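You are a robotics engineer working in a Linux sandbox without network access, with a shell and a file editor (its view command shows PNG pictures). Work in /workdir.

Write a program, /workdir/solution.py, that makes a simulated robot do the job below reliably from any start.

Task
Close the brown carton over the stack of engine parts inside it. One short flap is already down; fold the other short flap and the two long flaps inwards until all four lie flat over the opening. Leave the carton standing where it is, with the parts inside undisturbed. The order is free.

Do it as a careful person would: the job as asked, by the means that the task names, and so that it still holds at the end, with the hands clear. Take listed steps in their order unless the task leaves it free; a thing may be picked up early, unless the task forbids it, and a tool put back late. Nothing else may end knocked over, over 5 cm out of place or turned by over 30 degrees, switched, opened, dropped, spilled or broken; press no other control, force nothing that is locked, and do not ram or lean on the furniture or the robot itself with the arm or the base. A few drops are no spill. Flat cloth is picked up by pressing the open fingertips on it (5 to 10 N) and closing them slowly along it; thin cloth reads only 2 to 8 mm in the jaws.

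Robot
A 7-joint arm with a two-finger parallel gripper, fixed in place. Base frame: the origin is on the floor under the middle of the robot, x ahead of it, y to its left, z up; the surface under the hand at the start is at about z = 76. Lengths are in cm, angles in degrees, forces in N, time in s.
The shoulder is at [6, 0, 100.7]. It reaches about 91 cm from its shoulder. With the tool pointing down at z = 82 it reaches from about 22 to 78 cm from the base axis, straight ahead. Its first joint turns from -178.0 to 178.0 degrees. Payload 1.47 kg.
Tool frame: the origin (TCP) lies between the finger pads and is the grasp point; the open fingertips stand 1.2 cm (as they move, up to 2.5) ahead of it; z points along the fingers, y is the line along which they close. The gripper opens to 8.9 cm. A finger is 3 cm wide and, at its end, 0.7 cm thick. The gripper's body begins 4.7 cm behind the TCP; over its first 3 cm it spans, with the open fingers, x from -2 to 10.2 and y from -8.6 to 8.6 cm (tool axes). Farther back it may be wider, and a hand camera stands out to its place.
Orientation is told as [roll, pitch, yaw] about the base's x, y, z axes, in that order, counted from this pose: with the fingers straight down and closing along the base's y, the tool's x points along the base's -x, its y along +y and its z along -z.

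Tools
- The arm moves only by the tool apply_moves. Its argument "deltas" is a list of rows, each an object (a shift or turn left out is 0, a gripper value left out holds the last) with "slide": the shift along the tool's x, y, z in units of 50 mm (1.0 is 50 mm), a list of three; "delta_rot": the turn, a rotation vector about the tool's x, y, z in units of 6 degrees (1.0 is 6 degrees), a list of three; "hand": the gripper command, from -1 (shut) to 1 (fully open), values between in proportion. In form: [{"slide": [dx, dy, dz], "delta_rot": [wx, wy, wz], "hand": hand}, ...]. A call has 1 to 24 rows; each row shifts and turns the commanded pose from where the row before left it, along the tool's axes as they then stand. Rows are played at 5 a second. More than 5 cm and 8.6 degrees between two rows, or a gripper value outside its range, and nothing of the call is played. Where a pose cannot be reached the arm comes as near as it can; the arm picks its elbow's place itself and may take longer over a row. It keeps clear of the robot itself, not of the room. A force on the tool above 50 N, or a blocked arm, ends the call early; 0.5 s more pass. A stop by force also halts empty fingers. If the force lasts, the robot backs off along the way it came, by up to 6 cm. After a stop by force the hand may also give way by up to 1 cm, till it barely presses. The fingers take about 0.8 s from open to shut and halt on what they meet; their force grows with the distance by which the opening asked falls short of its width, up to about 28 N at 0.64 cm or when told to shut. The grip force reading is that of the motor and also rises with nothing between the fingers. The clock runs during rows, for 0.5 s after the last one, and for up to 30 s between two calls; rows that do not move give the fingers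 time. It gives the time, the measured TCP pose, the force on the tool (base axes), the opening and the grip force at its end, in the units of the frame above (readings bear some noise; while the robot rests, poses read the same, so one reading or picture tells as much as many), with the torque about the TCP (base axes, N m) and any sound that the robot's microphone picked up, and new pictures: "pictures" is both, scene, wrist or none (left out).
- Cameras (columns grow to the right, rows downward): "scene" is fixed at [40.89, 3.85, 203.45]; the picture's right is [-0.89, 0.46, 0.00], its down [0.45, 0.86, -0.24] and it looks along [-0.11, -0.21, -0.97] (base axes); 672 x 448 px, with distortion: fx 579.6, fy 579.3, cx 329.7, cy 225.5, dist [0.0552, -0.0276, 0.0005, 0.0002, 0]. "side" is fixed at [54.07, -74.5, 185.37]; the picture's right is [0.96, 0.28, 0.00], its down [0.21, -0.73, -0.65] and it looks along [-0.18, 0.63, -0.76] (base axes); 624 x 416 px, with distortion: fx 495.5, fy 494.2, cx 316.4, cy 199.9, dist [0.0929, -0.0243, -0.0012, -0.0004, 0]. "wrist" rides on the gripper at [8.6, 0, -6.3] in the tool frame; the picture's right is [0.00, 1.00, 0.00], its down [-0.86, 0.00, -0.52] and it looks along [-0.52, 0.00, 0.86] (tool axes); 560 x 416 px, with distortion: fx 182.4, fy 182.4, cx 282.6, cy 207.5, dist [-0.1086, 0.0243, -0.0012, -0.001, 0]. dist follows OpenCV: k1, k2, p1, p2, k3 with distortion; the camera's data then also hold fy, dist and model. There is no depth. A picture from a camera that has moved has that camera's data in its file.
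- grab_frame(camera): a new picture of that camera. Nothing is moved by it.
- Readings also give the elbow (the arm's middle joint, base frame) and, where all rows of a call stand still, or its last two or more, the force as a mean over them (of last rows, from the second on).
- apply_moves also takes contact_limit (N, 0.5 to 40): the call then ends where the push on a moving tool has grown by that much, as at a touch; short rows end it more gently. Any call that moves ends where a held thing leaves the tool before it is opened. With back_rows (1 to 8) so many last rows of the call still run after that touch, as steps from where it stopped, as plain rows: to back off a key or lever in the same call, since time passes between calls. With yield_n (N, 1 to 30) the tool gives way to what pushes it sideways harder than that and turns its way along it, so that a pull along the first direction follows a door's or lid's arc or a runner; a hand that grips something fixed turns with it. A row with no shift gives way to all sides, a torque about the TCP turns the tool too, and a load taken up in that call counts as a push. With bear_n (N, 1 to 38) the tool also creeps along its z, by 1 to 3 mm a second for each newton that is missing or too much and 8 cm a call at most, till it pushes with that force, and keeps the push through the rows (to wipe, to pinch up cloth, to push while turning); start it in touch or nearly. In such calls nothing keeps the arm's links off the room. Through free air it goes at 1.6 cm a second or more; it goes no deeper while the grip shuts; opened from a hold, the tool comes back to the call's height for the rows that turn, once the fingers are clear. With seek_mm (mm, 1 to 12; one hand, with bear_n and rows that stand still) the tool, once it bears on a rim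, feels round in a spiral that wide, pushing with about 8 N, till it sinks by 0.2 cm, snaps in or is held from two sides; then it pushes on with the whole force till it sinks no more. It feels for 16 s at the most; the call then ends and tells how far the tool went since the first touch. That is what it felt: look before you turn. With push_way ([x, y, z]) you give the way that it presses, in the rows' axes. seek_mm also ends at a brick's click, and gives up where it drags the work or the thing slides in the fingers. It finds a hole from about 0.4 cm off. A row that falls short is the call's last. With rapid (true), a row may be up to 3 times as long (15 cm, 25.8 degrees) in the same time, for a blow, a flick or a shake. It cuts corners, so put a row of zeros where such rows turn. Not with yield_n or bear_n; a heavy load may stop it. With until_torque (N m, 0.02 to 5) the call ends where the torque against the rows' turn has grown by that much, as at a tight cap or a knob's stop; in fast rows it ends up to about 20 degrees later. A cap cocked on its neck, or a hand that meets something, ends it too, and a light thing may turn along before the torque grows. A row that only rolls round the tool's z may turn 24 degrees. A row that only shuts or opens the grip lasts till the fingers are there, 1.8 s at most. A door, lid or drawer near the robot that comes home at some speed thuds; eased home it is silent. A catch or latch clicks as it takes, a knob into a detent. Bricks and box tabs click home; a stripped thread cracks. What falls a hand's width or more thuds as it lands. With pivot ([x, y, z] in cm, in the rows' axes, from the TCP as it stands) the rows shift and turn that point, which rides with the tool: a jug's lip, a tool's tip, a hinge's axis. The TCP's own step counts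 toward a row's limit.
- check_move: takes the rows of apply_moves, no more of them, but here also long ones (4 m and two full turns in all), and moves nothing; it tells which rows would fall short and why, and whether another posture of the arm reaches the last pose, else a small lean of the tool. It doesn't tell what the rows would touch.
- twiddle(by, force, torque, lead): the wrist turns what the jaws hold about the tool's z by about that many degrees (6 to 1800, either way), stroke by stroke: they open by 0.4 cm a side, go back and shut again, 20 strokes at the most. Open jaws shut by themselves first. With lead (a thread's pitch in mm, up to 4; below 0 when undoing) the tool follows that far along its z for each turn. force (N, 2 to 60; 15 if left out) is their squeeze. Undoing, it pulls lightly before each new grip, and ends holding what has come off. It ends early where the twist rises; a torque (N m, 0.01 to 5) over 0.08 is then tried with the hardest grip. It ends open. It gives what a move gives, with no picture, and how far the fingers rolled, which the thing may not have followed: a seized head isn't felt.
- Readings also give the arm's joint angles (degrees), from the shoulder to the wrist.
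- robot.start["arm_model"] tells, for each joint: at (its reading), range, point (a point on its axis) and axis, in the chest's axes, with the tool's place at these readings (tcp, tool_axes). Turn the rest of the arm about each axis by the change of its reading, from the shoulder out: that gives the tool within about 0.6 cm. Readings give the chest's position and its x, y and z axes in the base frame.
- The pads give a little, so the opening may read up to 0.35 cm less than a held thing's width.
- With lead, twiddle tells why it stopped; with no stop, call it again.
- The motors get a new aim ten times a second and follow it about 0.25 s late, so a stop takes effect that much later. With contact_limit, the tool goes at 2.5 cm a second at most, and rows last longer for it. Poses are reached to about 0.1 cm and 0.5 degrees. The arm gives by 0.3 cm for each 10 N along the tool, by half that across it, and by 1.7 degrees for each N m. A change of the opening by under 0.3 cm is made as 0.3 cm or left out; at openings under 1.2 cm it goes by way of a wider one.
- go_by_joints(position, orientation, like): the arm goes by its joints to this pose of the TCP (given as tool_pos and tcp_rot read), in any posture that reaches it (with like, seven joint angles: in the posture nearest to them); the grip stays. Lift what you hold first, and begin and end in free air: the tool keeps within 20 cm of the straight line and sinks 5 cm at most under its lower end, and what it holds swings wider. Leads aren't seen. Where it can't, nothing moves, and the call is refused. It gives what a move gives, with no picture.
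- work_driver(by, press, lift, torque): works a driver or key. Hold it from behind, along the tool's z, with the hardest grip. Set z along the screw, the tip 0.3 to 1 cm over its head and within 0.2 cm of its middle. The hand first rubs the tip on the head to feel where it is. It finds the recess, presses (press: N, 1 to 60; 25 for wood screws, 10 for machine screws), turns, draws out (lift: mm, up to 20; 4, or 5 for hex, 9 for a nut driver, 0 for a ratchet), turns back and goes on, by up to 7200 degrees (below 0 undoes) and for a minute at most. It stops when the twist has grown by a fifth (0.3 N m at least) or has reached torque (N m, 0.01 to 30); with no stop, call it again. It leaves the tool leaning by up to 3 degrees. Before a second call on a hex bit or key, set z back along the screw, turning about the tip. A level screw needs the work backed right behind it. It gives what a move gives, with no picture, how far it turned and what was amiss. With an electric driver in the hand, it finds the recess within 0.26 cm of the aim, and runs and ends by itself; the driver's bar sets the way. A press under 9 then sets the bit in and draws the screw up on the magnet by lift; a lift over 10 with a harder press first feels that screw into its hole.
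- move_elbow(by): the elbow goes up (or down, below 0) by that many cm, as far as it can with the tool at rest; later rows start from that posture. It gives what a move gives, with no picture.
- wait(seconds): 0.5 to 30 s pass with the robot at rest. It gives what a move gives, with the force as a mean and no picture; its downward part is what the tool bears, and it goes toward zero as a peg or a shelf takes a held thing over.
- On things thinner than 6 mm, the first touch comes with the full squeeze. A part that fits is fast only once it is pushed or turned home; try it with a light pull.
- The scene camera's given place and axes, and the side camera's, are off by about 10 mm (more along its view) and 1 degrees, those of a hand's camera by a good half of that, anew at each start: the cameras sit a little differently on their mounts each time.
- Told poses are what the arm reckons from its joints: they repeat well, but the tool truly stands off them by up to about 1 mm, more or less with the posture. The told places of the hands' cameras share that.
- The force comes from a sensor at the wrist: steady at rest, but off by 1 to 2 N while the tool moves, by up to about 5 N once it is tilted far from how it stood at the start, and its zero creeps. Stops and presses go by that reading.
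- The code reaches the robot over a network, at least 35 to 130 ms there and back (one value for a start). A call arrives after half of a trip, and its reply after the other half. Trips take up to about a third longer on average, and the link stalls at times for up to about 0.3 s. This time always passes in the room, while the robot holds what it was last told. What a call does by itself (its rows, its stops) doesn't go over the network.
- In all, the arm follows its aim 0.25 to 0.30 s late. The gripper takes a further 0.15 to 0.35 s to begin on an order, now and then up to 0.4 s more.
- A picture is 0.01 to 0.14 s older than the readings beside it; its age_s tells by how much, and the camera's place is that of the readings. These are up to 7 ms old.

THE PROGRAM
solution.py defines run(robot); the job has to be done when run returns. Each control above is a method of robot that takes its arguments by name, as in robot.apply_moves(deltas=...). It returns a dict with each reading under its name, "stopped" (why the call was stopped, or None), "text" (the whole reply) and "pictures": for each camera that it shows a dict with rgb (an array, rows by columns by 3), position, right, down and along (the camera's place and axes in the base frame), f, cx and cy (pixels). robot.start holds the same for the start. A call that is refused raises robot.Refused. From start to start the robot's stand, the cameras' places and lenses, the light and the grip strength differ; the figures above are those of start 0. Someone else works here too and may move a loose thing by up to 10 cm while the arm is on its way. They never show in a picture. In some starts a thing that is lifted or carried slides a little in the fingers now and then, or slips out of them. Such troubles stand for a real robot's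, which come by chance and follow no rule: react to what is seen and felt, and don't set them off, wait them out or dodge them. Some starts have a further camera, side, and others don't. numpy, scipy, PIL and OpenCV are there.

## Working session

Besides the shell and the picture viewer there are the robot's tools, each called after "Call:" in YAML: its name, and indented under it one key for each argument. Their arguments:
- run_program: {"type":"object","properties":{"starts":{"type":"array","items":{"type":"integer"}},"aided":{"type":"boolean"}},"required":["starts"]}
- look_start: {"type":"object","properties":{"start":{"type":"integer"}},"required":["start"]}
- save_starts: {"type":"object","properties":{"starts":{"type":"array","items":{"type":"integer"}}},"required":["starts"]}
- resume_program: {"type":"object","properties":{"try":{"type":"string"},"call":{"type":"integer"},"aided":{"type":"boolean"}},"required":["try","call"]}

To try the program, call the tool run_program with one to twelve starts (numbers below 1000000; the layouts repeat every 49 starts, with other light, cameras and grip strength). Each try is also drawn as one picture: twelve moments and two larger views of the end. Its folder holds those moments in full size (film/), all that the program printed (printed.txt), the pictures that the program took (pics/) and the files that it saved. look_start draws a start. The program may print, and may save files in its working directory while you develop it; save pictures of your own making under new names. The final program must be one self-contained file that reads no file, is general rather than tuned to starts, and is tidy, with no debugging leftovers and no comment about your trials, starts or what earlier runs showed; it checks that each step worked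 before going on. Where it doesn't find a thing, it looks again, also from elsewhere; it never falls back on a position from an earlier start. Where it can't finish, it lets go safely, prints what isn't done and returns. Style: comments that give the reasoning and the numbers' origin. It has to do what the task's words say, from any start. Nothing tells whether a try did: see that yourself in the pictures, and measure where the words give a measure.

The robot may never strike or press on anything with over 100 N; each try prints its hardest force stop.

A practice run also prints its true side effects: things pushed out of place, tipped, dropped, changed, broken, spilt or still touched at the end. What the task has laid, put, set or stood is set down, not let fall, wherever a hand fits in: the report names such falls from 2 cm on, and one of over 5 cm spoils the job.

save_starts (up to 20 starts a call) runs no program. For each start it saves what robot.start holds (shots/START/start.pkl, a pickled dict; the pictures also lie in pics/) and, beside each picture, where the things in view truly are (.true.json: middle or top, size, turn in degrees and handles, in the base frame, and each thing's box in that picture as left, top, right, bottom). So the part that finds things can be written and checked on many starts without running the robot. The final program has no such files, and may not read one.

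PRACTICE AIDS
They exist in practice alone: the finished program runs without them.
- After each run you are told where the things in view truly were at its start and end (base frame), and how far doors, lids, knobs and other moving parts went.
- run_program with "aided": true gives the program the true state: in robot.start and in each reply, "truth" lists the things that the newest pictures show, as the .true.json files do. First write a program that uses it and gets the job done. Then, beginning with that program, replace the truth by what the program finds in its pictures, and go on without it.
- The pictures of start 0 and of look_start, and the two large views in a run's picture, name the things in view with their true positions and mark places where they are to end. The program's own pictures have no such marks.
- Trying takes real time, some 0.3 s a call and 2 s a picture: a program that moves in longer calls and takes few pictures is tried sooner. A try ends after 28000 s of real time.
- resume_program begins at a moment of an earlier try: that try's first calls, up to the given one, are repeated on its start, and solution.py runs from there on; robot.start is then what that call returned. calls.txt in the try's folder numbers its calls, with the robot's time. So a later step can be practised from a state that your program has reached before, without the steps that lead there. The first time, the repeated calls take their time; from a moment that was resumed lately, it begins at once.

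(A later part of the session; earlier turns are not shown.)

View /workdir/m_scene.png

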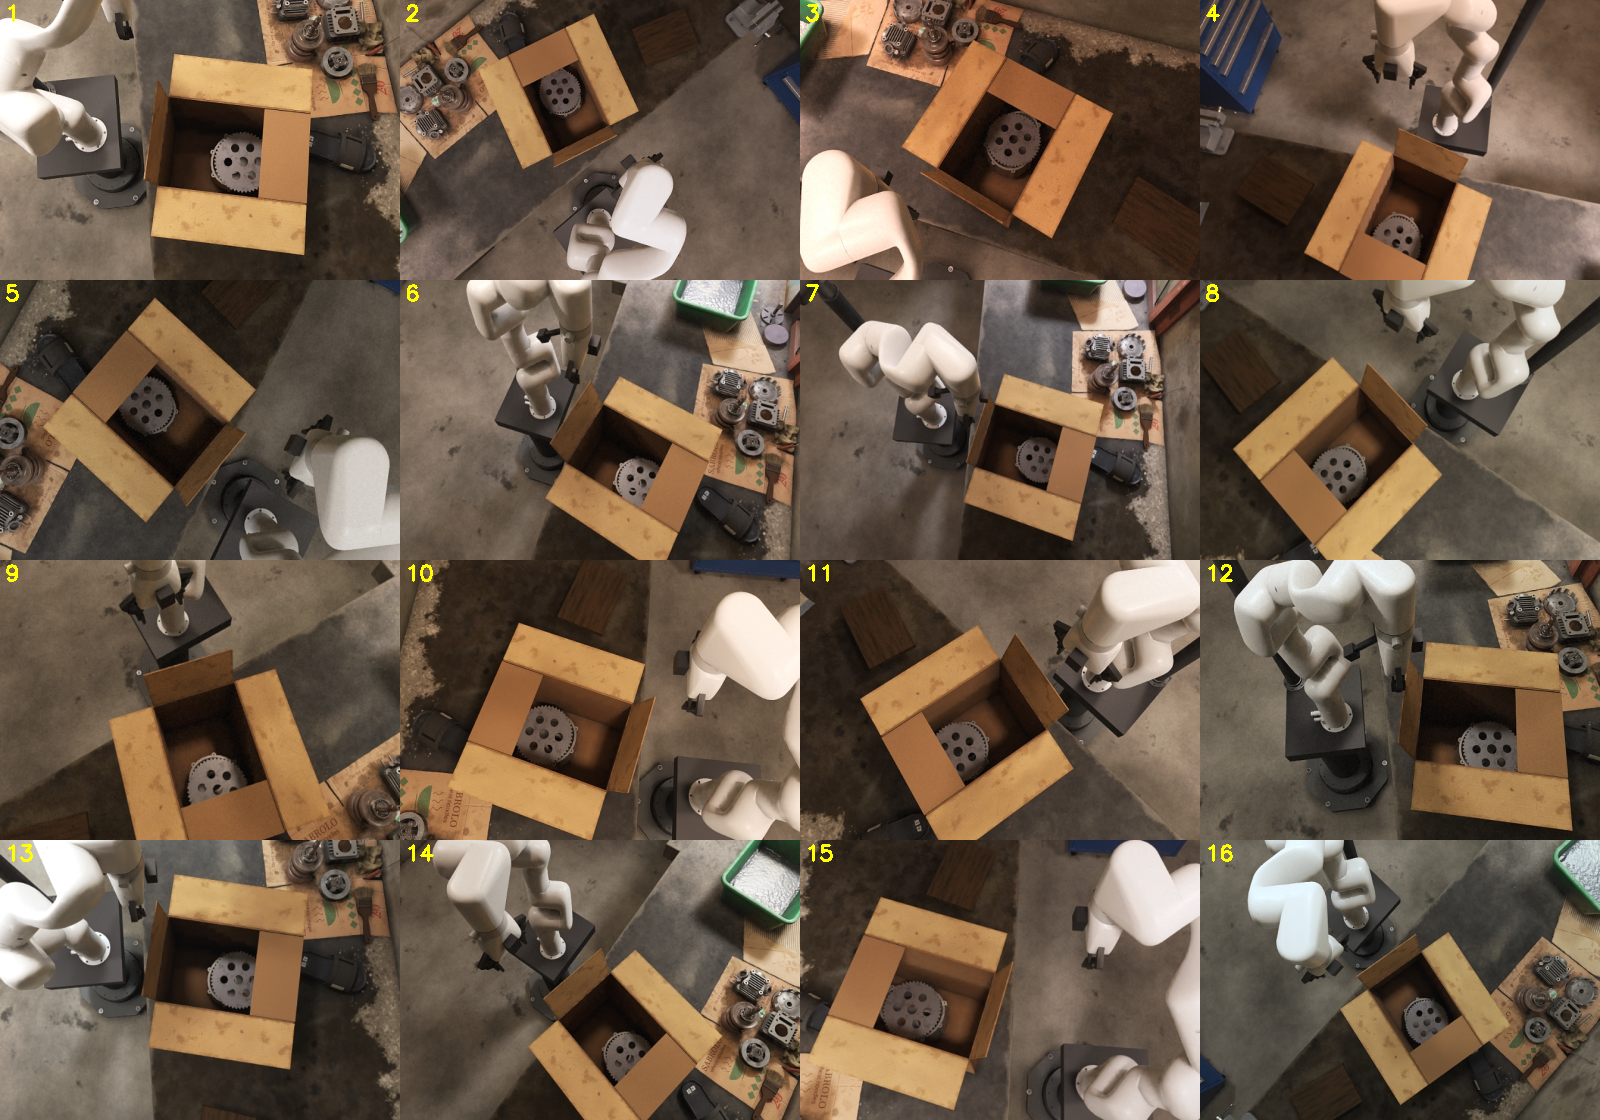

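View /workdir/m_wrist.png

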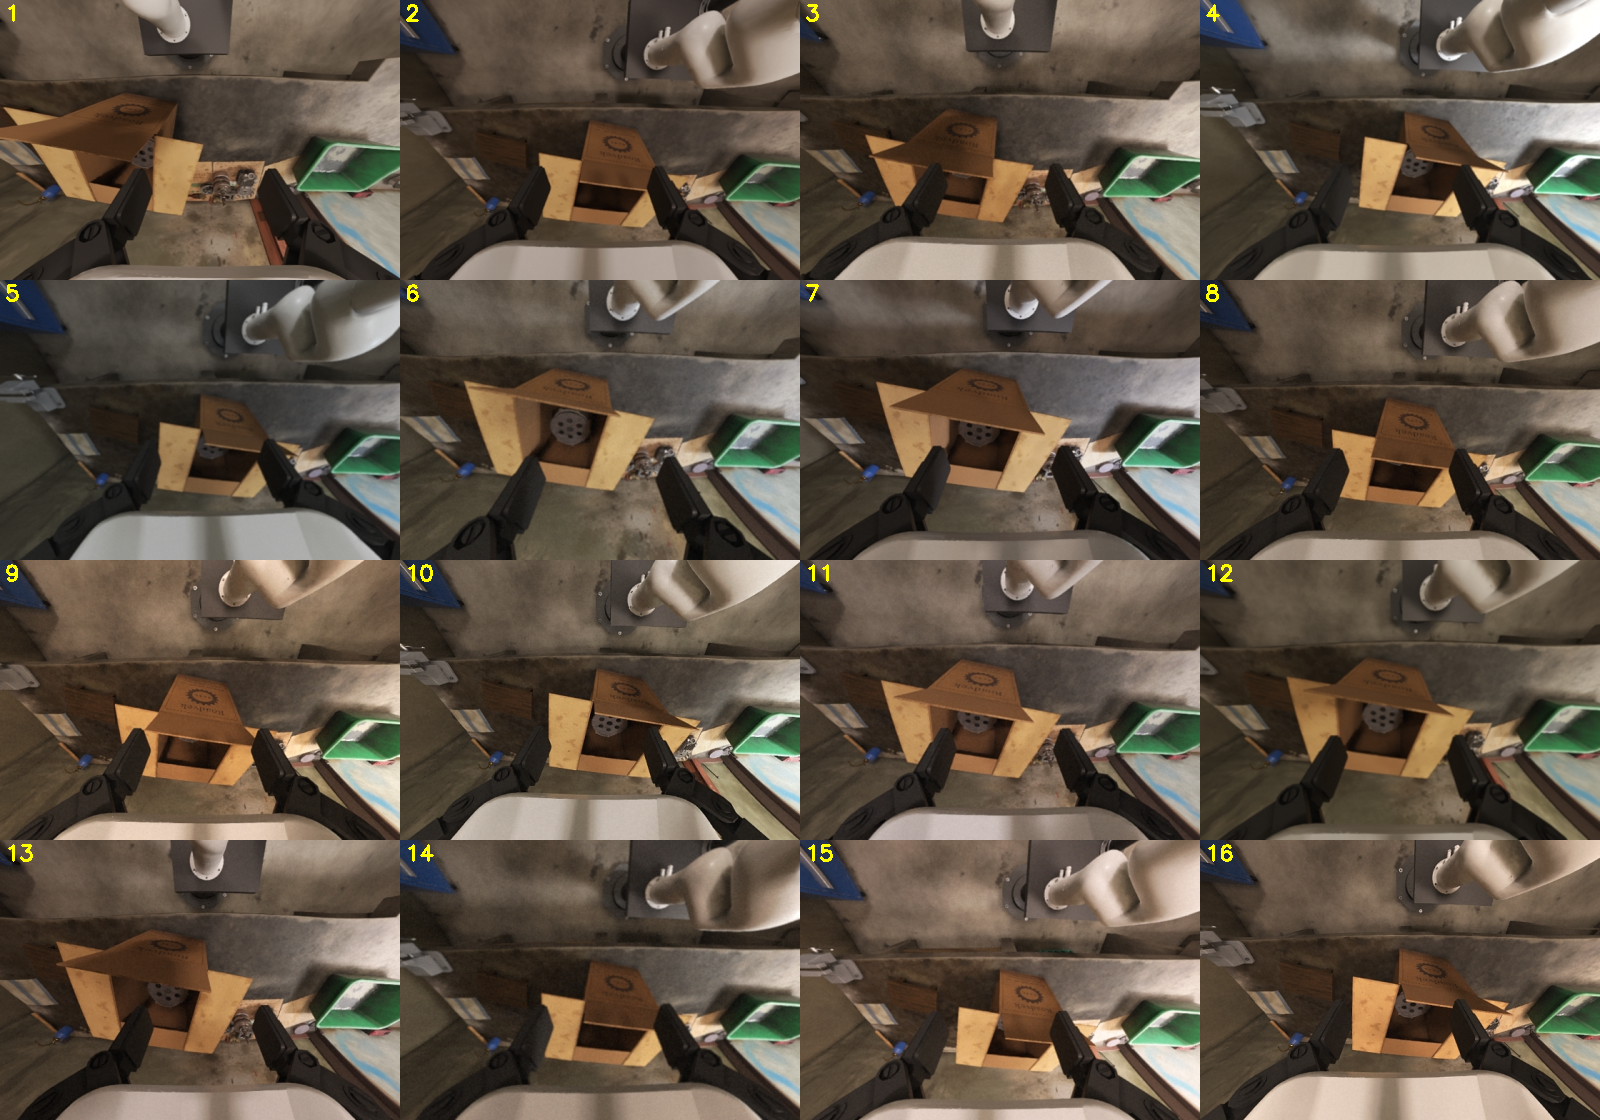

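```bash
cd /workdir; mkdir -p dev; cat > dev/base.py <<'E'
import numpy as np
from scipy.spatial.transform import Rotation as Rot
R0=np.diag([-1.,1,-1])
def pose_of(r):
    return np.array(r['tool_pos'],float), Rot.from_euler('xyz',r['tcp_rot'],degrees=True).as_matrix()@R0
def rpy(R): return Rot.from_matrix(R@R0.T).as_euler('xyz',degrees=True).tolist()
class Arm:
    def __init__(s,robot):
        s.robot=robot; s.last=robot.start; s.hand=1.0
    def pose(s): return pose_of(s.last)
    def rows(s,poses,step=4.0,turn=8.0):
        p,R=s.pose(); out=[]
        for q,Q in poses:
            q=np.asarray(q,float)
            w=Rot.from_matrix(R.T@Q).as_rotvec()
            n=max(1,int(np.ceil(max(np.linalg.norm(q-p)/step,np.degrees(np.linalg.norm(w))/turn))))
            d=(q-p)/n; dR=Rot.from_rotvec(w/n).as_matrix()
            for i in range(n):
                out.append({'slide':(R.T@d/5).tolist(),'delta_rot':(np.degrees(w/n)/6).tolist(),'hand':s.hand})
                R=R@dR
            p=q
        return out
    def go(s,poses,step=4.0,turn=8.0,pictures='none',**kw):
        rows=s.rows(poses,step,turn)
        for i in range(0,len(rows),24):
            lastc=i+24>=len(rows)
            s.last=s.robot.apply_moves(deltas=rows[i:i+24],pictures=pictures if lastc else 'none',**kw)
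            if s.last['stopped']: print('STOP',s.last['stopped']); break
        return s.last
def truth(r):
    return {t['name'].split()[0]:t for t in r.get('truth',[])}
E
cat > dev/e1.py <<'E'
def show(tag,r):
    print(tag,r['t'],r['tool_pos'],r['tcp_rot'],'F',r['force'],{k:(t.get('now'),t.get('pivot')) for k,t in truth(r).items()})
def run(robot):
    a=Arm(robot); print(type(robot.start['truth']),robot.start['truth'])
    T=truth(robot.start)
    h=np.array(T['left']['pivot']); v=np.array(T['back']['pivot'])-np.array(T['front']['pivot']); v/=np.linalg.norm(v)
    z=np.array([0,0,1.]); u=np.cross(v,z)
    R=np.column_stack([-u,v,-z])
    a.hand=-1
    def tip(th,r=10,off=1.5):
        th=np.radians(th); d=u*np.cos(th)+z*np.sin(th); n=-u*np.sin(th)+z*np.cos(th)
        return h+r*d+z*2.5-u*off*min(1,np.sin(th)*3)
    p=tip(128); 
    show('above',a.go([([p[0],p[1],130],R),(p,R)],pictures='both'))
    print(a.last['text'])
    for th in (100,80,60):
        show(th,a.go([(tip(th+10),R),(tip(th),R)],step=1.5,pictures='scene'))
    show('back',a.go([(tip(80),R),(tip(105),R)],step=1.5,pictures='scene'))
    for th in (60,40,20,10,5,0,-5,-10):
        show(th,a.go([(tip(th+5),R),(tip(th),R)],step=1.5,pictures='scene'))
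    p,_=a.pose()
    show('up',a.go([(p+z*3,R)],step=1,pictures='scene'))
    show('up',a.go([(p+z*15,R)],step=1,pictures='both'))
    robot.wait(seconds=10)
    r=robot.grab_frame(camera='side'); print(r.keys(), r['text']); print(r.get('truth'))
E
cat dev/base.py dev/e1.py > solution.py
```

```text
(no output)
```

Call:
run_program:
  starts: [0]
  aided: true

```text
start 0: the program ran to its end; ended at 33 s after 17 calls; force stops 1, the hardest at 64 N; side effects: none; picture: runs/004_start0/film.png
truly, at the start (base frame, cm): left carton flap middle [32.4, -17.0, 114.1], turned to 110.0 degrees (shut 0.0, open 200.0); back carton flap middle [58.1, -4.2, 108.4], turned to 180.3 degrees (shut 0.0, open 200.0); front carton flap middle [49.9, -39.8, 108.4], turned to 180.3 degrees (shut 0.0, open 200.0)
truly, at the end (base frame, cm): left carton flap middle [40.8, -19.0, 108.1], turned to -0.0 degrees (shut 0.0, open 200.0); back carton flap middle [58.1, -4.2, 108.4], turned to 180.5 degrees (shut 0.0, open 200.0); front carton flap middle [49.9, -39.8, 108.4], turned to 180.5 degrees (shut 0.0, open 200.0); right carton flap middle [67.3, -25.1, 108.1], turned to -0.0 degrees (shut 0.0, open 200.0); oil carton middle [54.0, -22.0, 92.2], turned -13.0 degrees; rear sprocket middle [59.0, -22.9, 87.7], turned -5.0 degrees
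truly, parts that move: left carton flap turns from 0 (shut) to 200 (open) degrees: 110 at the start, -0 to 110 on the way, -0 at the end; back carton flap turns from 0 (shut) to 200 (open) degrees: 180.3 at the start, 180.3 to 180.5 on the way, 180.5 at the end; front carton flap turns from 0 (shut) to 200 (open) degrees: 180.3 at the start, 180.3 to 180.5 on the way, 180.5 at the end; right carton flap turns from 0 (shut) to 200 (open) degrees: -0 at the start, -0 to -0 on the way, -0 at the end
 -19.84, 110.67] [0.0, -0.1, -13.3] F [-8.5, 6.9, 20.4] {'left': (-0.0, [34.5, -17.5, 108.1]), 'back': (180.5, [56.8, -10.1, 108.5]), 'front': (180.5, [51.2, -34.0, 108.5]), 'oil': (None, None), 'right': (-0.0, [73.5, -26.5, 108.1]), 'rear': (None, None), 'crankcase': (None, None)}
STOP stopped in row 2: the force on the tool passed its limit at 64 N (the readings are from after the stop); the commanded pose is now the measured one
-10 18.0 [44.43, -19.94, 110.7] [-0.3, 0.0, -13.6] F [-1.3, 1.0, 4.1] {'left': (-0.0, [34.5, -17.5, 108.1]), 'back': (180.5, [56.8, -10.1, 108.5]), 'front': (180.5, [51.3, -34.0, 108.5]), 'right': (-0.0, [73.5, -26.5, 108.1]), 'oil': (None, None), 'rear': (None, None), 'crankcase': (None, None)}
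up 19.4 [44.46, -19.98, 113.6] [0.3, 0.3, -13.1] F [0.3, -0.1, -0.4] {'left': (-0.0, [34.5, -17.5, 108.1]), 'back': (180.5, [56.8, -10.1, 108.5]), 'front': (180.5, [51.3, -34.0, 108.5]), 'right': (-0.0, [73.5, -26.5, 108.1]), 'oil': (None, None), 'rear': (None, None), 'crankcase': (None, None)}
up 22.6 [44.41, -19.83, 125.66] [-0.2, -0.5, -13.3] F [0.3, -0.4, -0.1] {'left': (-0.0, [34.5, -17.5, 108.1]), 'back': (180.5, [56.8, -10.1, 108.5]), 'front': (180.5, [51.3, -34.0, 108.5]), 'right': (-0.0, [73.5, -26.5, 108.1]), 'oil': (None, None), 'rear': (None, None)}
dict_keys(['stopped', 'text', 'taken', 'truth', 'pictures']) taken
[{'name': 'left carton flap', 'centre': [40.8, -19.0, 108.1], 'handles': [[45.8, -20.1, 108.1]], 'moves': 'turns', 'axis': [-0.23, -0.97, 0.0], 'pivot': [34.5, -17.5, 108.1], 'now': -0.0, 'shut_open': [0.0, 200.0]}, {'name': 'back carton flap', 'centre': [58.1, -4.2, 108.4], 'handles': [[59.2, 0.4, 108.4]], 'moves': 'turns', 'axis': [-0.97, 0.23, 0.0], 'pivot': [56.8, -10.1, 108.5], 'now': 180.5, 'shut_open': [0.0, 200.0]}, {'name': 'front carton flap', 'centre': [49.9, -39.8, 108.4], 'handles': [[48.8, -44.5, 108.4]], 'moves': 'turns', 'axis': [0.97, -0.23, 0.0], 'pivot': [51.3, -34.0, 108.5], 'now': 180.5, 'shut_open': [0.0, 200.0]}, {'name': 'right carton flap', 'centre': [67.3, -25.1, 108.1], 'handles': [[62.2, -23.9, 108.1]], 'moves': 'turns', 'axis': [0.23, 0.97, 0.0], 'pivot': [73.5, -26.5, 108.1], 'now': -0.0, 'shut_open': [0.0, 200.0]}, {'name': 'oil carton', 'centre': [54.0, -22.0, 92.2], 'size': [40.0, 24.5, 32.5], 'yaw': -13.0, 'tilt': 0, 'foot_top_z': [76.0, 108.5]}, {'name': 'rear sprocket', 'centre': [59.0, -22.9, 87.7], 'size': [19.2, 19.2, 0.5], 'yaw': -5.0, 'tilt': 0, 'foot_top_z': [87.4, 87.9]}]
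```

```bash
cd /workdir; cat runs/004_start0/printed.txt | cut -c1-260; ls runs/004_start0 runs/004_start0/*/; cat runs/004_start0/calls.txt | cut -c1-200 | head
```

```text
<class 'list'> [{'name': 'left carton flap', 'centre': [32.4, -17.0, 114.1], 'handles': [[30.6, -16.6, 119.0]], 'moves': 'turns', 'axis': [-0.23, -0.97, 0.0], 'pivot': [34.5, -17.5, 108.1], 'now': 110.0, 'shut_open': [0.0, 200.0]}, {'name': 'back carton flap',
above 2.0 [27.02, -15.79, 118.46] [-0.1, 0.2, -13.1] F [-0.1, -0.4, 0.0] {'left': (110.0, [34.5, -17.5, 108.1]), 'back': (180.3, [56.8, -10.1, 108.5]), 'front': (180.3, [51.2, -33.9, 108.5]), 'oil': (None, None), 'right': (-0.0, [73.5, -26.5, 108.1]), 'rear': 
t: 2.0
tool_pos: [27.02, -15.79, 118.46]
tcp_rot: [-0.1, 0.2, -13.1]
force: [-0.1, -0.4, 0.0]
moment: [0.06, 0.0, 0.01]
width: 0.0
finger_force: 20.0
joint angles: [-109.5, -51.6, 31.6, 109.5, 26.7, 115.0, 116.6]
elbow: [15.31, 18.09, 122.41]
joints allow a turn about the tool's z of: [110.0, -360.0]
chest position: [0.01, -0.01, 100.7]
chest axes: [[1.0, 0.0, 0.0], [0.0, 1.0, 0.0], [0.0, 0.0, 1.0]]
100 3.6 [31.37, -16.72, 120.48] [0.1, -0.2, -13.4] F [-0.2, -0.2, 0.0] {'left': (96.7, [34.5, -17.5, 108.1]), 'back': (180.3, [56.8, -10.1, 108.5]), 'front': (180.3, [51.2, -33.9, 108.5]), 'right': (-0.0, [73.5, -26.5, 108.1]), 'oil': (None, None), 'rear': (No
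80 5.0 [34.71, -17.55, 120.49] [0.1, -0.1, -13.3] F [-0.3, -0.2, 0.1] {'left': (79.2, [34.5, -17.5, 108.1]), 'back': (180.3, [56.8, -10.1, 108.5]), 'front': (180.3, [51.2, -33.9, 108.5]), 'right': (-0.0, [73.5, -26.5, 108.1]), 'oil': (None, None), 'rear': (Non
60 6.5 [37.94, -18.31, 119.21] [0.1, -0.1, -13.3] F [-0.2, -0.1, 0.1] {'left': (58.8, [34.5, -17.5, 108.1]), 'back': (180.4, [56.8, -10.1, 108.5]), 'front': (180.4, [51.2, -33.9, 108.5]), 'right': (-0.0, [73.5, -26.5, 108.1]), 'oil': (None, None), 'rear': (Non
back 8.3 [30.42, -16.58, 120.28] [-0.2, 0.1, -13.2] F [0.2, 0.3, -0.2] {'left': (58.8, [34.5, -17.5, 108.1]), 'back': (180.4, [56.8, -10.1, 108.5]), 'front': (180.4, [51.2, -33.9, 108.5]), 'oil': (None, None), 'right': (-0.0, [73.5, -26.5, 108.1]), 'rear': (No
60 10.1 [37.97, -18.27, 119.25] [-0.2, 0.3, -13.2] F [0.0, -0.3, -0.1] {'left': (58.8, [34.5, -17.5, 108.1]), 'back': (180.4, [56.8, -10.1, 108.5]), 'front': (180.4, [51.2, -33.9, 108.5]), 'right': (-0.0, [73.5, -26.5, 108.1]), 'oil': (None, None), 'rear': (No
40 11.3 [40.53, -18.91, 117.02] [0.2, -0.2, -13.2] F [-0.1, 0.0, 0.1] {'left': (39.1, [34.5, -17.5, 108.1]), 'back': (180.4, [56.8, -10.1, 108.5]), 'front': (180.4, [51.2, -33.9, 108.5]), 'right': (-0.0, [73.5, -26.5, 108.1]), 'oil': (None, None), 'rear': (Non
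20 12.6 [42.13, -19.36, 114.01] [0.2, -0.3, -13.2] F [-0.1, 0.0, -0.2] {'left': (19.3, [34.5, -17.5, 108.1]), 'back': (180.4, [56.8, -10.1, 108.5]), 'front': (180.4, [51.2, -33.9, 108.5]), 'right': (-0.0, [73.5, -26.5, 108.1]), 'oil': (None, None), 'rear': (No
10 13.6 [43.31, -19.58, 112.41] [-0.2, 0.3, -13.2] F [0.2, -0.2, -0.1] {'left': (8.9, [34.5, -17.5, 108.1]), 'back': (180.4, [56.8, -10.1, 108.5]), 'front': (180.4, [51.2, -33.9, 108.5]), 'right': (-0.0, [73.5, -26.5, 108.1]), 'oil': (None, None), 'rear': (Non
5 14.6 [43.84, -19.61, 111.41] [-0.2, 0.4, -13.2] F [0.2, 0.0, 0.2] {'left': (3.4, [34.5, -17.5, 108.1]), 'back': (180.4, [56.8, -10.1, 108.5]), 'front': (180.4, [51.2, -33.9, 108.5]), 'right': (-0.0, [73.5, -26.5, 108.1]), 'oil': (None, None), 'rear': (None, 
0 15.8 [44.24, -19.84, 110.71] [0.1, -0.3, -13.2] F [0.8, -0.6, 1.9] {'left': (-0.0, [34.5, -17.5, 108.1]), 'back': (180.4, [56.8, -10.1, 108.5]), 'front': (180.4, [51.2, -33.9, 108.5]), 'oil': (None, None), 'right': (-0.0, [73.5, -26.5, 108.1]), 'rear': (None
-5 16.9 [44.25, -19.84, 110.67] [0.0, -0.1, -13.3] F [-8.5, 6.9, 20.4] {'left': (-0.0, [34.5, -17.5, 108.1]), 'back': (180.5, [56.8, -10.1, 108.5]), 'front': (180.5, [51.2, -34.0, 108.5]), 'oil': (None, None), 'right': (-0.0, [73.5, -26.5, 108.1]), 'rear': (No
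STOP stopped in row 2: the force on the tool passed its limit at 64 N (the readings are from after the stop); the commanded pose is now the measured one
-10 18.0 [44.43, -19.94, 110.7] [-0.3, 0.0, -13.6] F [-1.3, 1.0, 4.1] {'left': (-0.0, [34.5, -17.5, 108.1]), 'back': (180.5, [56.8, -10.1, 108.5]), 'front': (180.5, [51.3, -34.0, 108.5]), 'right': (-0.0, [73.5, -26.5, 108.1]), 'oil': (None, None), 'rear': (Non
up 19.4 [44.46, -19.98, 113.6] [0.3, 0.3, -13.1] F [0.3, -0.1, -0.4] {'left': (-0.0, [34.5, -17.5, 108.1]), 'back': (180.5, [56.8, -10.1, 108.5]), 'front': (180.5, [51.3, -34.0, 108.5]), 'right': (-0.0, [73.5, -26.5, 108.1]), 'oil': (None, None), 'rear': (None
up 22.6 [44.41, -19.83, 125.66] [-0.2, -0.5, -13.3] F [0.3, -0.4, -0.1] {'left': (-0.0, [34.5, -17.5, 108.1]), 'back': (180.5, [56.8, -10.1, 108.5]), 'front': (180.5, [51.3, -34.0, 108.5]), 'right': (-0.0, [73.5, -26.5, 108.1]), 'oil': (None, None), 'rear': (N
dict_keys(['stopped', 'text', 'taken', 'truth', 'pictures']) taken
[{'name': 'left carton flap', 'centre': [40.8, -19.0, 108.1], 'handles': [[45.8, -20.1, 108.1]], 'moves': 'turns', 'axis': [-0.23, -0.97, 0.0], 'pivot': [34.5, -17.5, 108.1], 'now': -0.0, 'shut_open': [0.0, 200.0]}, {'name': 'back carton flap', 'centre': [58.1
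runs/004_start0:
calls.txt
film
film.png
pics
printed.txt
solution.py

runs/004_start0/film/:
00_0s.png
01_4s.png
02_5s.png
03_8s.png
04_10s.png
05_13s.png
06_14s.png
07_16s.png
08_17s.png
09_19s.png
10_23s.png
11_33s.png

runs/004_start0/pics/:
000_scene.json
000_scene.png
000_side.json
000_side.png
000_wrist.json
000_wrist.png
001_scene.json
001_scene.png
001_wrist.json
001_wrist.png
002_scene.json
002_scene.png
003_scene.json
003_scene.png
004_scene.json
004_scene.png
005_scene.json
005_scene.png
006_scene.json
006_scene.png
007_scene.json
007_scene.png
008_scene.json
008_scene.png
009_scene.json
009_scene.png
010_scene.json
010_scene.png
011_scene.json
011_scene.png
012_scene.json
012_scene.png
013_scene.json
013_scene.png
014_scene.json
014_scene.png
015_scene.json
015_scene.png
015_wrist.json
015_wrist.png
018_side.json
018_side.png
1 2.0 s apply_moves
2 3.6 s apply_moves
3 5.0 s apply_moves
4 6.5 s apply_moves
5 8.3 s apply_moves
6 10.1 s apply_moves
7 11.3 s apply_moves
8 12.6 s apply_moves
9 13.6 s apply_moves
10 14.6 s apply_moves
```

View /workdir/runs/004_start0/film.png

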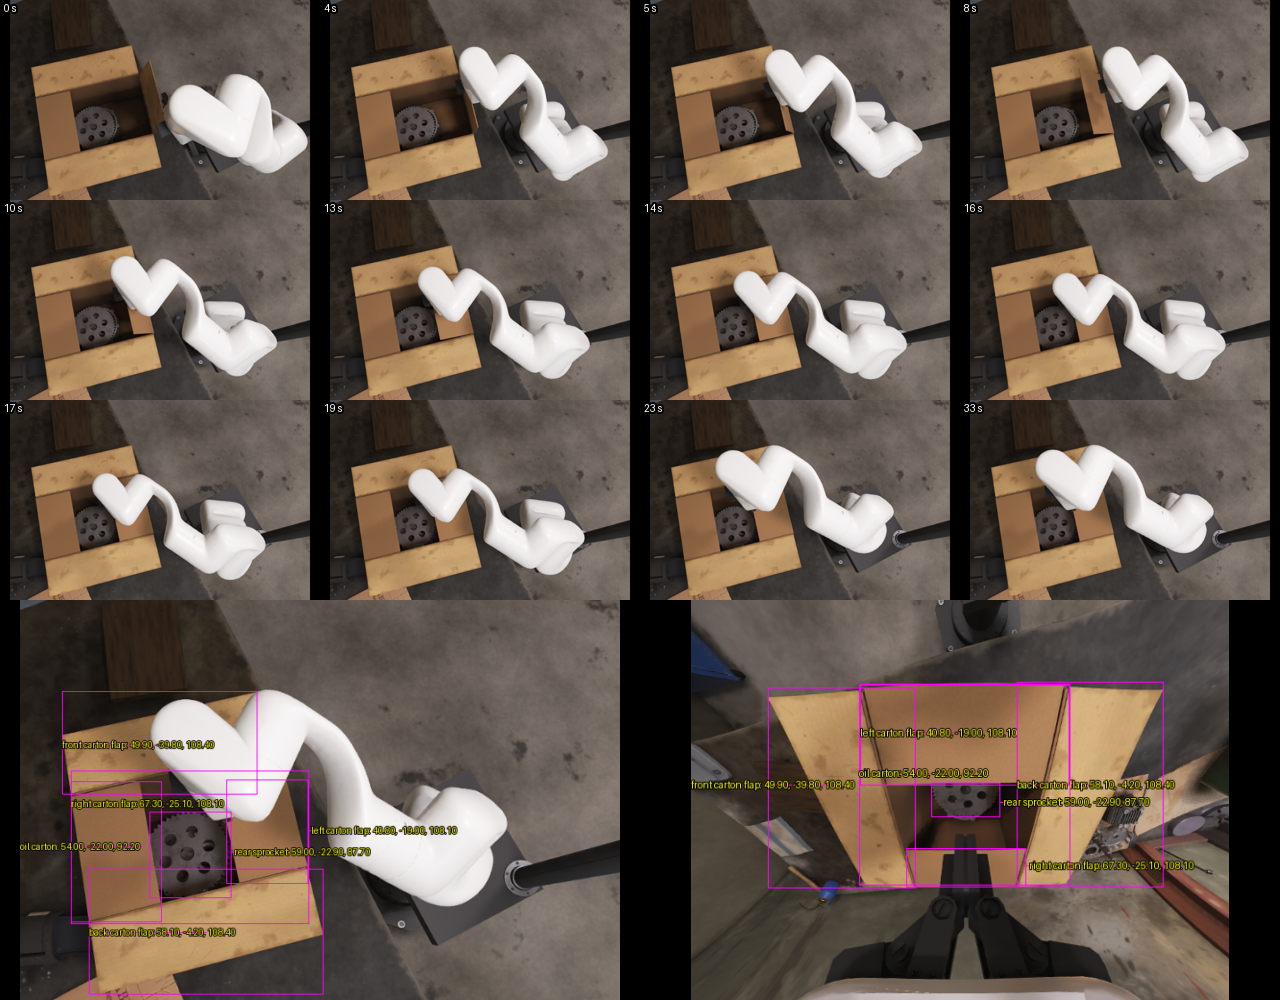

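```bash
cd /workdir; cat > dev/e2.py <<'E'
import pickle
Z=np.array([0,0,1.])
LOG=[]
def brief(r):
    T=truth(r)
    return {k:(t['now'] if 'now' in t else (t['centre'],t['yaw'])) for k,t in T.items() if k in('left','right','front','back','oil')}
def show(tag,r):
    print(tag,r['t'],r['tool_pos'],r['tcp_rot'],'F',r['force'],'J',r['joint angles'],'E',r['elbow'],brief(r))
def snap(a,tag):
    pics={}; T={}
    for c in a.robot.start['pictures']:
        r=a.robot.grab_frame(camera=c); pics[c]=r['pictures'][c]; T.update(truth(r))
    LOG.append(dict(tag=tag,pictures=pics,truth=T,reading={k:v for k,v in a.last.items() if k not in('pictures','truth')}))
    r=dict(a.last); r['truth']=list(T.values()); show(tag,r)
def unit(a): return a/np.linalg.norm(a)
def run(robot):
    a=Arm(robot); T=truth(robot.start)
    v=unit(np.array(T['back']['pivot'])-np.array(T['front']['pivot'])); u=np.cross(v,Z)
    c=(np.array(T['back']['pivot'])+np.array(T['front']['pivot']))/2
    p,R=a.pose()
    a.go([([p[0],p[1],137],R)])
    t=np.radians(30); zt=u*np.sin(t)-Z*np.cos(t); xt=u*np.cos(t)+Z*np.sin(t)
    Rs=np.column_stack([xt,np.cross(zt,xt),zt]); ps=c-8*u+Z*36-Rs@np.array([8.6,0,-6.3])
    az=np.degrees(np.arctan2(ps[1],ps[0]-6))
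    a.last=robot.go_by_joints(position=ps.tolist(),orientation=rpy(Rs),like=[az,-10,0,70,0,70,0])
    print(a.last['text'])
    snap(a,'survey')
    def fold(name,H,o,l,th0,side,s,beta):
        def frame(th):
            al=np.radians(np.clip((th-90)/2,0,45))
            zt=-o*np.sin(al)-Z*np.cos(al); xt=side*(o*np.cos(al)-Z*np.sin(al))
            zt=zt*np.cos(beta)+u*np.sin(beta)
            return np.column_stack([xt,np.cross(zt,xt),zt])
        def dn(th):
            th=np.radians(th); return -o*np.cos(th)+Z*np.sin(th), o*np.sin(th)+Z*np.cos(th)
        r=l-3.1
        def at(th,k=0):
            R=frame(th); d,n=dn(th)
            nose=H+s*u+r*d+(k+0.15)*n
            return nose+side*1.5*R[:,0]-2.5*R[:,2],R
        R=frame(th0); d,n=dn(th0); back=side*R[:,0]
        k=max(2.5,(2+3.1*d@back)/(n@back))
        entry=at(th0,k)[0]
        pre=entry-R[:,2]*9+back*1.5
        high=pre.copy(); high[2]=H[2]+19; high-=o*(4 if side>0 else 0)
        p,Q=a.pose()
        a.go([(high,frame(90))]); show(name+' high',a.last); snap(a,name+'_high')
        a.hand=-1
        a.go([(pre,R)]); snap(a,name+'_pre')
        a.go([(entry,R)],contact_limit=8); snap(a,name+'_entry')
        a.go([at(th0)]+[at(t) for t in np.arange(th0-10,95,-10)],contact_limit=8); snap(a,name+'_up')
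        a.go([at(t) for t in np.arange(90,14,-12.5)],contact_limit=8); show(name+' low',a.last)
        p,R=a.pose()
        a.go([(p-Z*4.6,R)],step=0.2,contact_limit=3); show(name+' press',a.last); print(a.last['text'])
        p,R=a.pose()
        a.go([(p+Z*15,R)]); snap(a,name+'_done')
    fold('near',c-20*u-0.4*Z,-u,12.8,T['left']['now'],-1,0,0)
    fold('right',c-12.25*v,-v,12.1,T['front']['now'],1,-6,np.radians(25))
    a.go([(ps,Rs)]); snap(a,'survey2')
    fold('left',c+12.25*v,v,12.1,T['back']['now'],1,-6,np.radians(25))
    a.go([(ps,Rs)]); snap(a,'survey3')
    pickle.dump(dict(log=LOG,start=robot.start),open('log.pkl','wb'))
E
cat dev/base.py dev/e2.py > solution.py
```

```text
(no output)
```

Call:
run_program:
  starts: [2]
  aided: true

```text
start 2: the program crashed; ended at 1 s after 2 calls; force stops 0; side effects: none; picture: runs/005_start2/film.png
truly, at the start (base frame, cm): left carton flap middle [37.4, -17.0, 114.1], turned to 110.0 degrees (shut 0.0, open 200.0); back carton flap middle [63.1, -4.2, 108.4], turned to 180.3 degrees (shut 0.0, open 200.0); front carton flap middle [54.9, -39.8, 108.4], turned to 180.3 degrees (shut 0.0, open 200.0)
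truly, at the end (base frame, cm): left carton flap middle [37.4, -17.0, 114.1], turned to 110.0 degrees (shut 0.0, open 200.0); back carton flap middle [63.1, -4.2, 108.4], turned to 180.3 degrees (shut 0.0, open 200.0); front carton flap middle [54.9, -39.8, 108.4], turned to 180.3 degrees (shut 0.0, open 200.0)
truly, parts that move: left carton flap turns from 0 (shut) to 200 (open) degrees: 110 at the start, 110 to 110 on the way, 110 at the end; back carton flap turns from 0 (shut) to 200 (open) degrees: 180.3 at the start, 180.3 to 180.3 on the way, 180.3 at the end; front carton flap turns from 0 (shut) to 200 (open) degrees: 180.3 at the start, 180.3 to 180.3 on the way, 180.3 at the end
Traceback (most recent call last):
  File "solution.py", line 56, in run
    a.last=robot.go_by_joints(position=ps.tolist(),orientation=rpy(Rs),like=[az,-10,0,70,0,70,0])
           ~~~~~~~~~~~~~~~~~~^^^^^^^^^^^^^^^^^^^^^^^^^^^^^^^^^^^^^^^^^^^^^^^^^^^^^^^^^^^^^^^^^^^^
Refused: it found no way there; nothing moved
```

```bash
cd /workdir; cat > dev/kin.py <<'E'
import numpy as np,pickle
from scipy.spatial.transform import Rotation as Rot
from scipy.optimize import least_squares
M=pickle.load(open('/workdir/shots/0/start.pkl','rb'))['arm_model']
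def fk(q,M=M):
    R=np.eye(3); t=np.zeros(3); pts=[]
    for a,p,qi,q0 in zip(M['axis'],M['point'],q,M['at']):
        p=np.array(p); pts.append(R@p+t)
        Ri=Rot.from_rotvec(np.radians(qi-q0)*np.array(a)/np.linalg.norm(a)).as_matrix()
        t=t+R@(p-Ri@p); R=R@Ri
    c=np.array([0,0,100.7])
    return R@np.array(M['tcp'])+t+c, R@np.array(M['tool_axes']).T, np.array(pts)+c
lo,hi=np.array(M['range']).T
def ik(p,R,like,w=0.002):
    like=np.array(like,float)
    def f(q):
        P,Q,_=fk(q); return np.r_[P-p,30*Rot.from_matrix(Q@R.T).as_rotvec(),w*(q-like)]
    s=least_squares(f,np.clip(like,lo+1,hi-1),bounds=(lo,hi))
    return s.x,np.linalg.norm(s.fun[:6])
if __name__=='__main__':
    Z=np.array([0,0,1.]); u=np.array([.974,-.225,0]); c=np.array([59,-22,108.5])
    t=np.radians(30); zt=u*np.sin(t)-Z*np.cos(t); xt=u*np.cos(t)+Z*np.sin(t)
    Rs=np.column_stack([xt,np.cross(zt,xt),zt]); ps=c-8*u+Z*36-Rs@np.array([8.6,0,-6.3])
    print(ps); q,e=ik(ps,Rs,[-25,-10,0,70,0,70,0]); print(q.round(1),e,fk(q)[2].round(1))
    d=pickle.load(open('/workdir/shots/2/start.pkl','rb')); print(fk(d['joint angles'])[:2],d['tool_pos'])
    q0=np.array(d['joint angles']); p0,R0,_=fk(q0); q0,_=ik(np.r_[p0[:2],137],R0,q0)
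    for s in np.linspace(0,1,11): print(fk(q0+(q-q0)*s)[0].round(1))
E
python3 dev/kin.py
```

```text
[ 47.02192481 -19.23299084 134.74403996]
[-24.  -11.5  -4.2  75.5   6.8  86.9 -13.9] 0.0002634714024303362 [[ 6.000e+00  0.000e+00  1.007e+02]
 [ 6.000e+00  0.000e+00  1.007e+02]
 [ 7.000e-01  2.400e+00  1.294e+02]
 [ 5.200e+00 -1.000e-01  1.305e+02]
 [ 2.920e+01 -1.330e+01  1.524e+02]
 [ 2.920e+01 -1.330e+01  1.524e+02]
 [ 3.970e+01 -1.760e+01  1.477e+02]]
(array([ 21.30913555, -23.92896586, 130.38043058]), array([[-9.99999109e-01, -4.11606766e-04,  1.31990747e-03],
       [-4.12791014e-04,  9.99999642e-01, -8.51729032e-04],
       [-1.31946625e-03, -8.52213006e-04, -9.99998831e-01]])) [21.28, -23.94, 130.38]
[ 21.3 -23.9 137. ]
[ 23.8 -24.7 136.8]
[ 26.4 -25.1 136.6]
[ 29.1 -25.3 136.4]
[ 31.8 -25.3 136.2]
[ 34.5 -24.9 136. ]
[ 37.2 -24.3 135.8]
[ 39.8 -23.4 135.5]
[ 42.4 -22.2 135.3]
[ 44.8 -20.8 135. ]
[ 47.  -19.2 134.7]
```

```bash
cd /workdir; cat > dev/e3.py <<'E'
Z=np.array([0,0,1.])
def run(robot):
    a=Arm(robot); p,R=a.pose()
    a.go([([p[0],p[1],137],R)])
    u=np.array([.974,-.225,0])
    t=np.radians(30); zt=u*np.sin(t)-Z*np.cos(t); xt=u*np.cos(t)+Z*np.sin(t)
    Rs=np.column_stack([xt,np.cross(zt,xt),zt]); ps=np.array([47,-19.2,134.7])
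    print(rpy(Rs))
    def tr(**k):
        try:
            a.last=robot.go_by_joints(**k); print('OK',k,a.last['text'])
        except robot.Refused as e: print('REF',k,e)
    r=robot.check_move(deltas=a.rows([(ps,Rs)],step=100,turn=45)); print(r)
    tr(position=ps.tolist(),orientation=rpy(Rs),like=[-24,-11.5,-4,75,7,87,-14])
    tr(position=ps.tolist(),orientation=rpy(Rs))
    tr(position=[35,-20,137],orientation=[0,0,0],like=[-30,-11.5,0,75,0,120,140])
    tr(position=[35,-20,137],orientation=[0,0,90],like=[-30,-11.5,0,75,0,120,50])
    tr(position=[35,-20,137],orientation=[0,0,167],like=[-30,-11.5,0,75,0,120,-20])
    tr(position=ps.tolist(),orientation=rpy(Rs),like=[-24,-11.5,-4,75,7,87,-14])
    a.go([(ps,Rs)]); print(a.last['text'])
E
cat dev/base.py dev/e3.py > solution.py
```

```text
(no output)
```

Call:
run_program:
  starts: [2]

```text
start 2: the program ran to its end; ended at 6 s after 9 calls; force stops 0; side effects: none; picture: runs/006_start2/film.png
truly, at the start (base frame, cm): left carton flap middle [37.4, -17.0, 114.1], turned to 110.0 degrees (shut 0.0, open 200.0); back carton flap middle [63.1, -4.2, 108.4], turned to 180.3 degrees (shut 0.0, open 200.0); front carton flap middle [54.9, -39.8, 108.4], turned to 180.3 degrees (shut 0.0, open 200.0)
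truly, at the end (base frame, cm): left carton flap middle [37.4, -17.0, 114.1], turned to 110.0 degrees (shut 0.0, open 200.0); back carton flap middle [63.1, -4.2, 108.4], turned to 180.3 degrees (shut 0.0, open 200.0); front carton flap middle [54.9, -39.8, 108.4], turned to 180.3 degrees (shut 0.0, open 200.0); right carton flap middle [72.2, -25.1, 108.1], turned to -0.0 degrees (shut 0.0, open 200.0)
truly, parts that move: left carton flap turns from 0 (shut) to 200 (open) degrees: 110 at the start, 110 to 110 on the way, 110 at the end; back carton flap turns from 0 (shut) to 200 (open) degrees: 180.3 at the start, 180.3 to 180.3 on the way, 180.3 at the end; front carton flap turns from 0 (shut) to 200 (open) degrees: 180.3 at the start, 180.3 to 180.3 on the way, 180.3 at the end; right carton flap turns from 0 (shut) to 200 (open) degrees: -0 at the start, -0 to -0 on the way, -0 at the end
[-1.2722218725854067e-14, 29.999999999999993, 166.99249520211214]
{'stopped': None, 'text': 'every row is in reach', 'every row is in reach': '', 'pictures': {}}
REF {'position': [47.0, -19.2, 134.7], 'orientation': [-1.2722218725854067e-14, 29.999999999999993, 166.99249520211214], 'like': [-24, -11.5, -4, 75, 7, 87, -14]} it found no way there; nothing moved
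REF {'position': [47.0, -19.2, 134.7], 'orientation': [-1.2722218725854067e-14, 29.999999999999993, 166.99249520211214]} it found no way there; nothing moved
REF {'position': [35, -20, 137], 'orientation': [0, 0, 0], 'like': [-30, -11.5, 0, 75, 0, 120, 140]} it found no way there; nothing moved
REF {'position': [35, -20, 137], 'orientation': [0, 0, 90], 'like': [-30, -11.5, 0, 75, 0, 120, 50]} it found no way there; nothing moved
REF {'position': [35, -20, 137], 'orientation': [0, 0, 167], 'like': [-30, -11.5, 0, 75, 0, 120, -20]} it found no way there; nothing moved
REF {'position': [47.0, -19.2, 134.7], 'orientation': [-1.2722218725854067e-14, 29.999999999999993, 166.99249520211214], 'like': [-24, -11.5, -4, 75, 7, 87, -14]} it found no way there; nothing moved
t: 6.4
tool_pos: [47.01, -19.22, 134.59]
tcp_rot: [-0.3, 29.8, 167.0]
force: [0.1, -0.3, 0.3]
moment: [0.03, 0.01, 0.01]
width: 8.88
finger_force: 0.0
joint angles: [-15.5, -11.8, -10.8, 75.8, 4.7, 86.8, -12.6]
elbow: [4.83, -0.68, 130.4]
joints allow a turn about the tool's z of: [190.0, -170.0]
chest position: [0.01, 0.02, 100.7]
chest axes: [[1.0, 0.0, 0.0], [0.0, 1.0, 0.0], [0.0, 0.0, 1.0]]
```

```bash
cd /workdir; python3 - <<'E'
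s=open('dev/e2.py').read()
s=s.replace("""    a.last=robot.go_by_joints(position=ps.tolist(),orientation=rpy(Rs),like=[az,-10,0,70,0,70,0])
""","""    p,R=a.pose(); j7=a.last['joint angles'][6]
    a.go([(p,Rot.from_euler('z',j7,degrees=True).as_matrix()@R),(ps,Rs)])
""")
open('dev/e2.py','w').write(s)
E
cat dev/base.py dev/e2.py > solution.py
```

```text
(no output)
```

Call:
run_program:
  starts: [2]
  aided: true

```text
start 2: the program ran to its end; ended at 98 s after 79 calls; force stops 0; side effects: none; picture: runs/007_start2/film.png
truly, at the start (base frame, cm): left carton flap middle [37.4, -17.0, 114.1], turned to 110.0 degrees (shut 0.0, open 200.0); back carton flap middle [63.1, -4.2, 108.4], turned to 180.3 degrees (shut 0.0, open 200.0); front carton flap middle [54.9, -39.8, 108.4], turned to 180.3 degrees (shut 0.0, open 200.0)
truly, at the end (base frame, cm): left carton flap middle [45.7, -19.0, 108.1], turned to -0.0 degrees (shut 0.0, open 200.0); back carton flap middle [60.4, -15.9, 108.5], turned to -0.0 degrees (shut 0.0, open 200.0); front carton flap middle [57.6, -28.1, 108.5], turned to -0.0 degrees (shut 0.0, open 200.0); right carton flap middle [72.2, -25.1, 108.1], turned to -0.0 degrees (shut 0.0, open 200.0)
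truly, parts that move: left carton flap turns from 0 (shut) to 200 (open) degrees: 110 at the start, -0 to 110 on the way, -0 at the end; back carton flap turns from 0 (shut) to 200 (open) degrees: 180.3 at the start, -0 to 180.9 on the way, -0 at the end; front carton flap turns from 0 (shut) to 200 (open) degrees: 180.3 at the start, -0 to 180.5 on the way, -0 at the end; right carton flap turns from 0 (shut) to 200 (open) degrees: -0 at the start, -0 to -0 on the way, -0 at the end; main bearing ring turns from 0 (shut) to 360 (open) degrees: 0 at the start, 0 to 0 on the way, 0 at the end; connecting rod turns from 0 (shut) to 360 (open) degrees: 0 at the start, 0 to 0 on the way, 0 at the end
5] J [-6.6, -8.2, 16.8, 82.7, -7.6, 82.1, -67.0] E [7.01, 1.39, 130.42] {'left': -0.0, 'back': 180.9, 'front': -0.0, 'right': -0.0}
left_pre 69.9 [55.5, 10.36, 107.72] [25.1, -44.9, -103.4] F [0.0, -0.6, 1.2] J [4.3, 9.0, 31.5, 100.0, -52.2, 90.9, -42.8] E [14.81, 3.39, 128.89] {'left': -0.0, 'back': 180.9, 'front': -0.0, 'oil': ([59.0, -22.0, 92.2], -13.0), 'right': -0.0}
left_entry 74.4 [57.53, 2.86, 102.72] [24.8, -45.2, -103.2] F [0.0, 0.3, 0.8] J [-2.0, 6.9, 26.3, 110.3, -55.0, 77.5, -43.2] E [14.31, 2.01, 129.2] {'left': -0.0, 'back': 180.9, 'front': -0.0, 'oil': ([59.0, -22.0, 92.2], -13.0), 'right': -0.0}
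left_up 83.5 [55.77, -5.19, 119.47] [25.1, -5.1, -103.3] F [0.0, 0.0, 0.4] J [-15.8, -12.5, 11.8, 101.4, -6.7, 66.9, -80.2] E [4.99, 1.39, 130.39] {'left': -0.0, 'back': 98.6, 'front': -0.0, 'right': -0.0, 'oil': ([59.0, -22.0, 92.2], -13.0)}
left low 89.8 [53.31, -15.4, 113.2] [24.9, 0.0, -103.3] F [0.0, 0.1, 0.7] J [-18.6, -15.1, -0.3, 114.5, 2.7, 55.9, -96.7] E [3.59, 0.79, 130.39] {'left': -0.0, 'back': 13.6, 'front': -0.0, 'right': -0.0, 'oil': ([59.0, -22.0, 92.2], -13.0)}
STOP stopped in row 14: the force on the tool changed by as much as was asked; the commanded pose now lies on the row's line, as far along as the tool got
left press 93.2 [53.3, -15.42, 111.08] [24.9, 0.0, -103.3] F [0.2, -0.5, 1.6] J [-18.3, -15.2, -0.5, 118.0, 2.7, 52.4, -96.8] E [3.51, 0.79, 130.39] {'left': -0.0, 'back': -0.0, 'front': -0.0, 'right': -0.0, 'oil': ([59.0, -22.0, 92.2], -13.0)}
t: 93.2
tool_pos: [53.3, -15.42, 111.08]
tcp_rot: [24.9, 0.0, -103.3]
force: [0.2, -0.5, 1.6]
moment: [0.06, 0.01, 0.02]
width: 0.0
finger_force: 20.8
joint angles: [-18.3, -15.2, -0.5, 118.0, 2.7, 52.4, -96.8]
elbow: [3.51, 0.79, 130.39]
joints allow a turn about the tool's z of: [310.0, -80.0]
chest position: [0.01, 0.02, 100.7]
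chest axes: [[1.0, 0.0, 0.0], [0.0, 1.0, 0.0], [0.0, 0.0, 1.0]]
stopped in row 14: the force on the tool changed by as much as was asked; the commanded pose now lies on the row's line, as far along as the tool got
left_done 94.6 [53.3, -15.39, 126.02] [24.8, -0.1, -103.3] F [-0.2, -0.3, 0.5] J [-17.5, -8.8, -1.4, 86.6, 2.2, 77.5, -95.7] E [6.59, -0.3, 130.51] {'left': -0.0, 'back': -0.0, 'front': -0.0, 'right': -0.0, 'oil': ([59.0, -22.0, 92.2], -13.0)}
survey3 97.9 [47.1, -19.23, 134.72] [-0.1, 29.9, 167.1] F [-0.2, 0.1, 0.3] J [-26.7, -11.3, -2.1, 75.3, 7.6, 87.1, -14.4] E [5.39, 0.11, 130.51] {'left': -0.0, 'back': -0.0, 'front': -0.0, 'right': -0.0}
```

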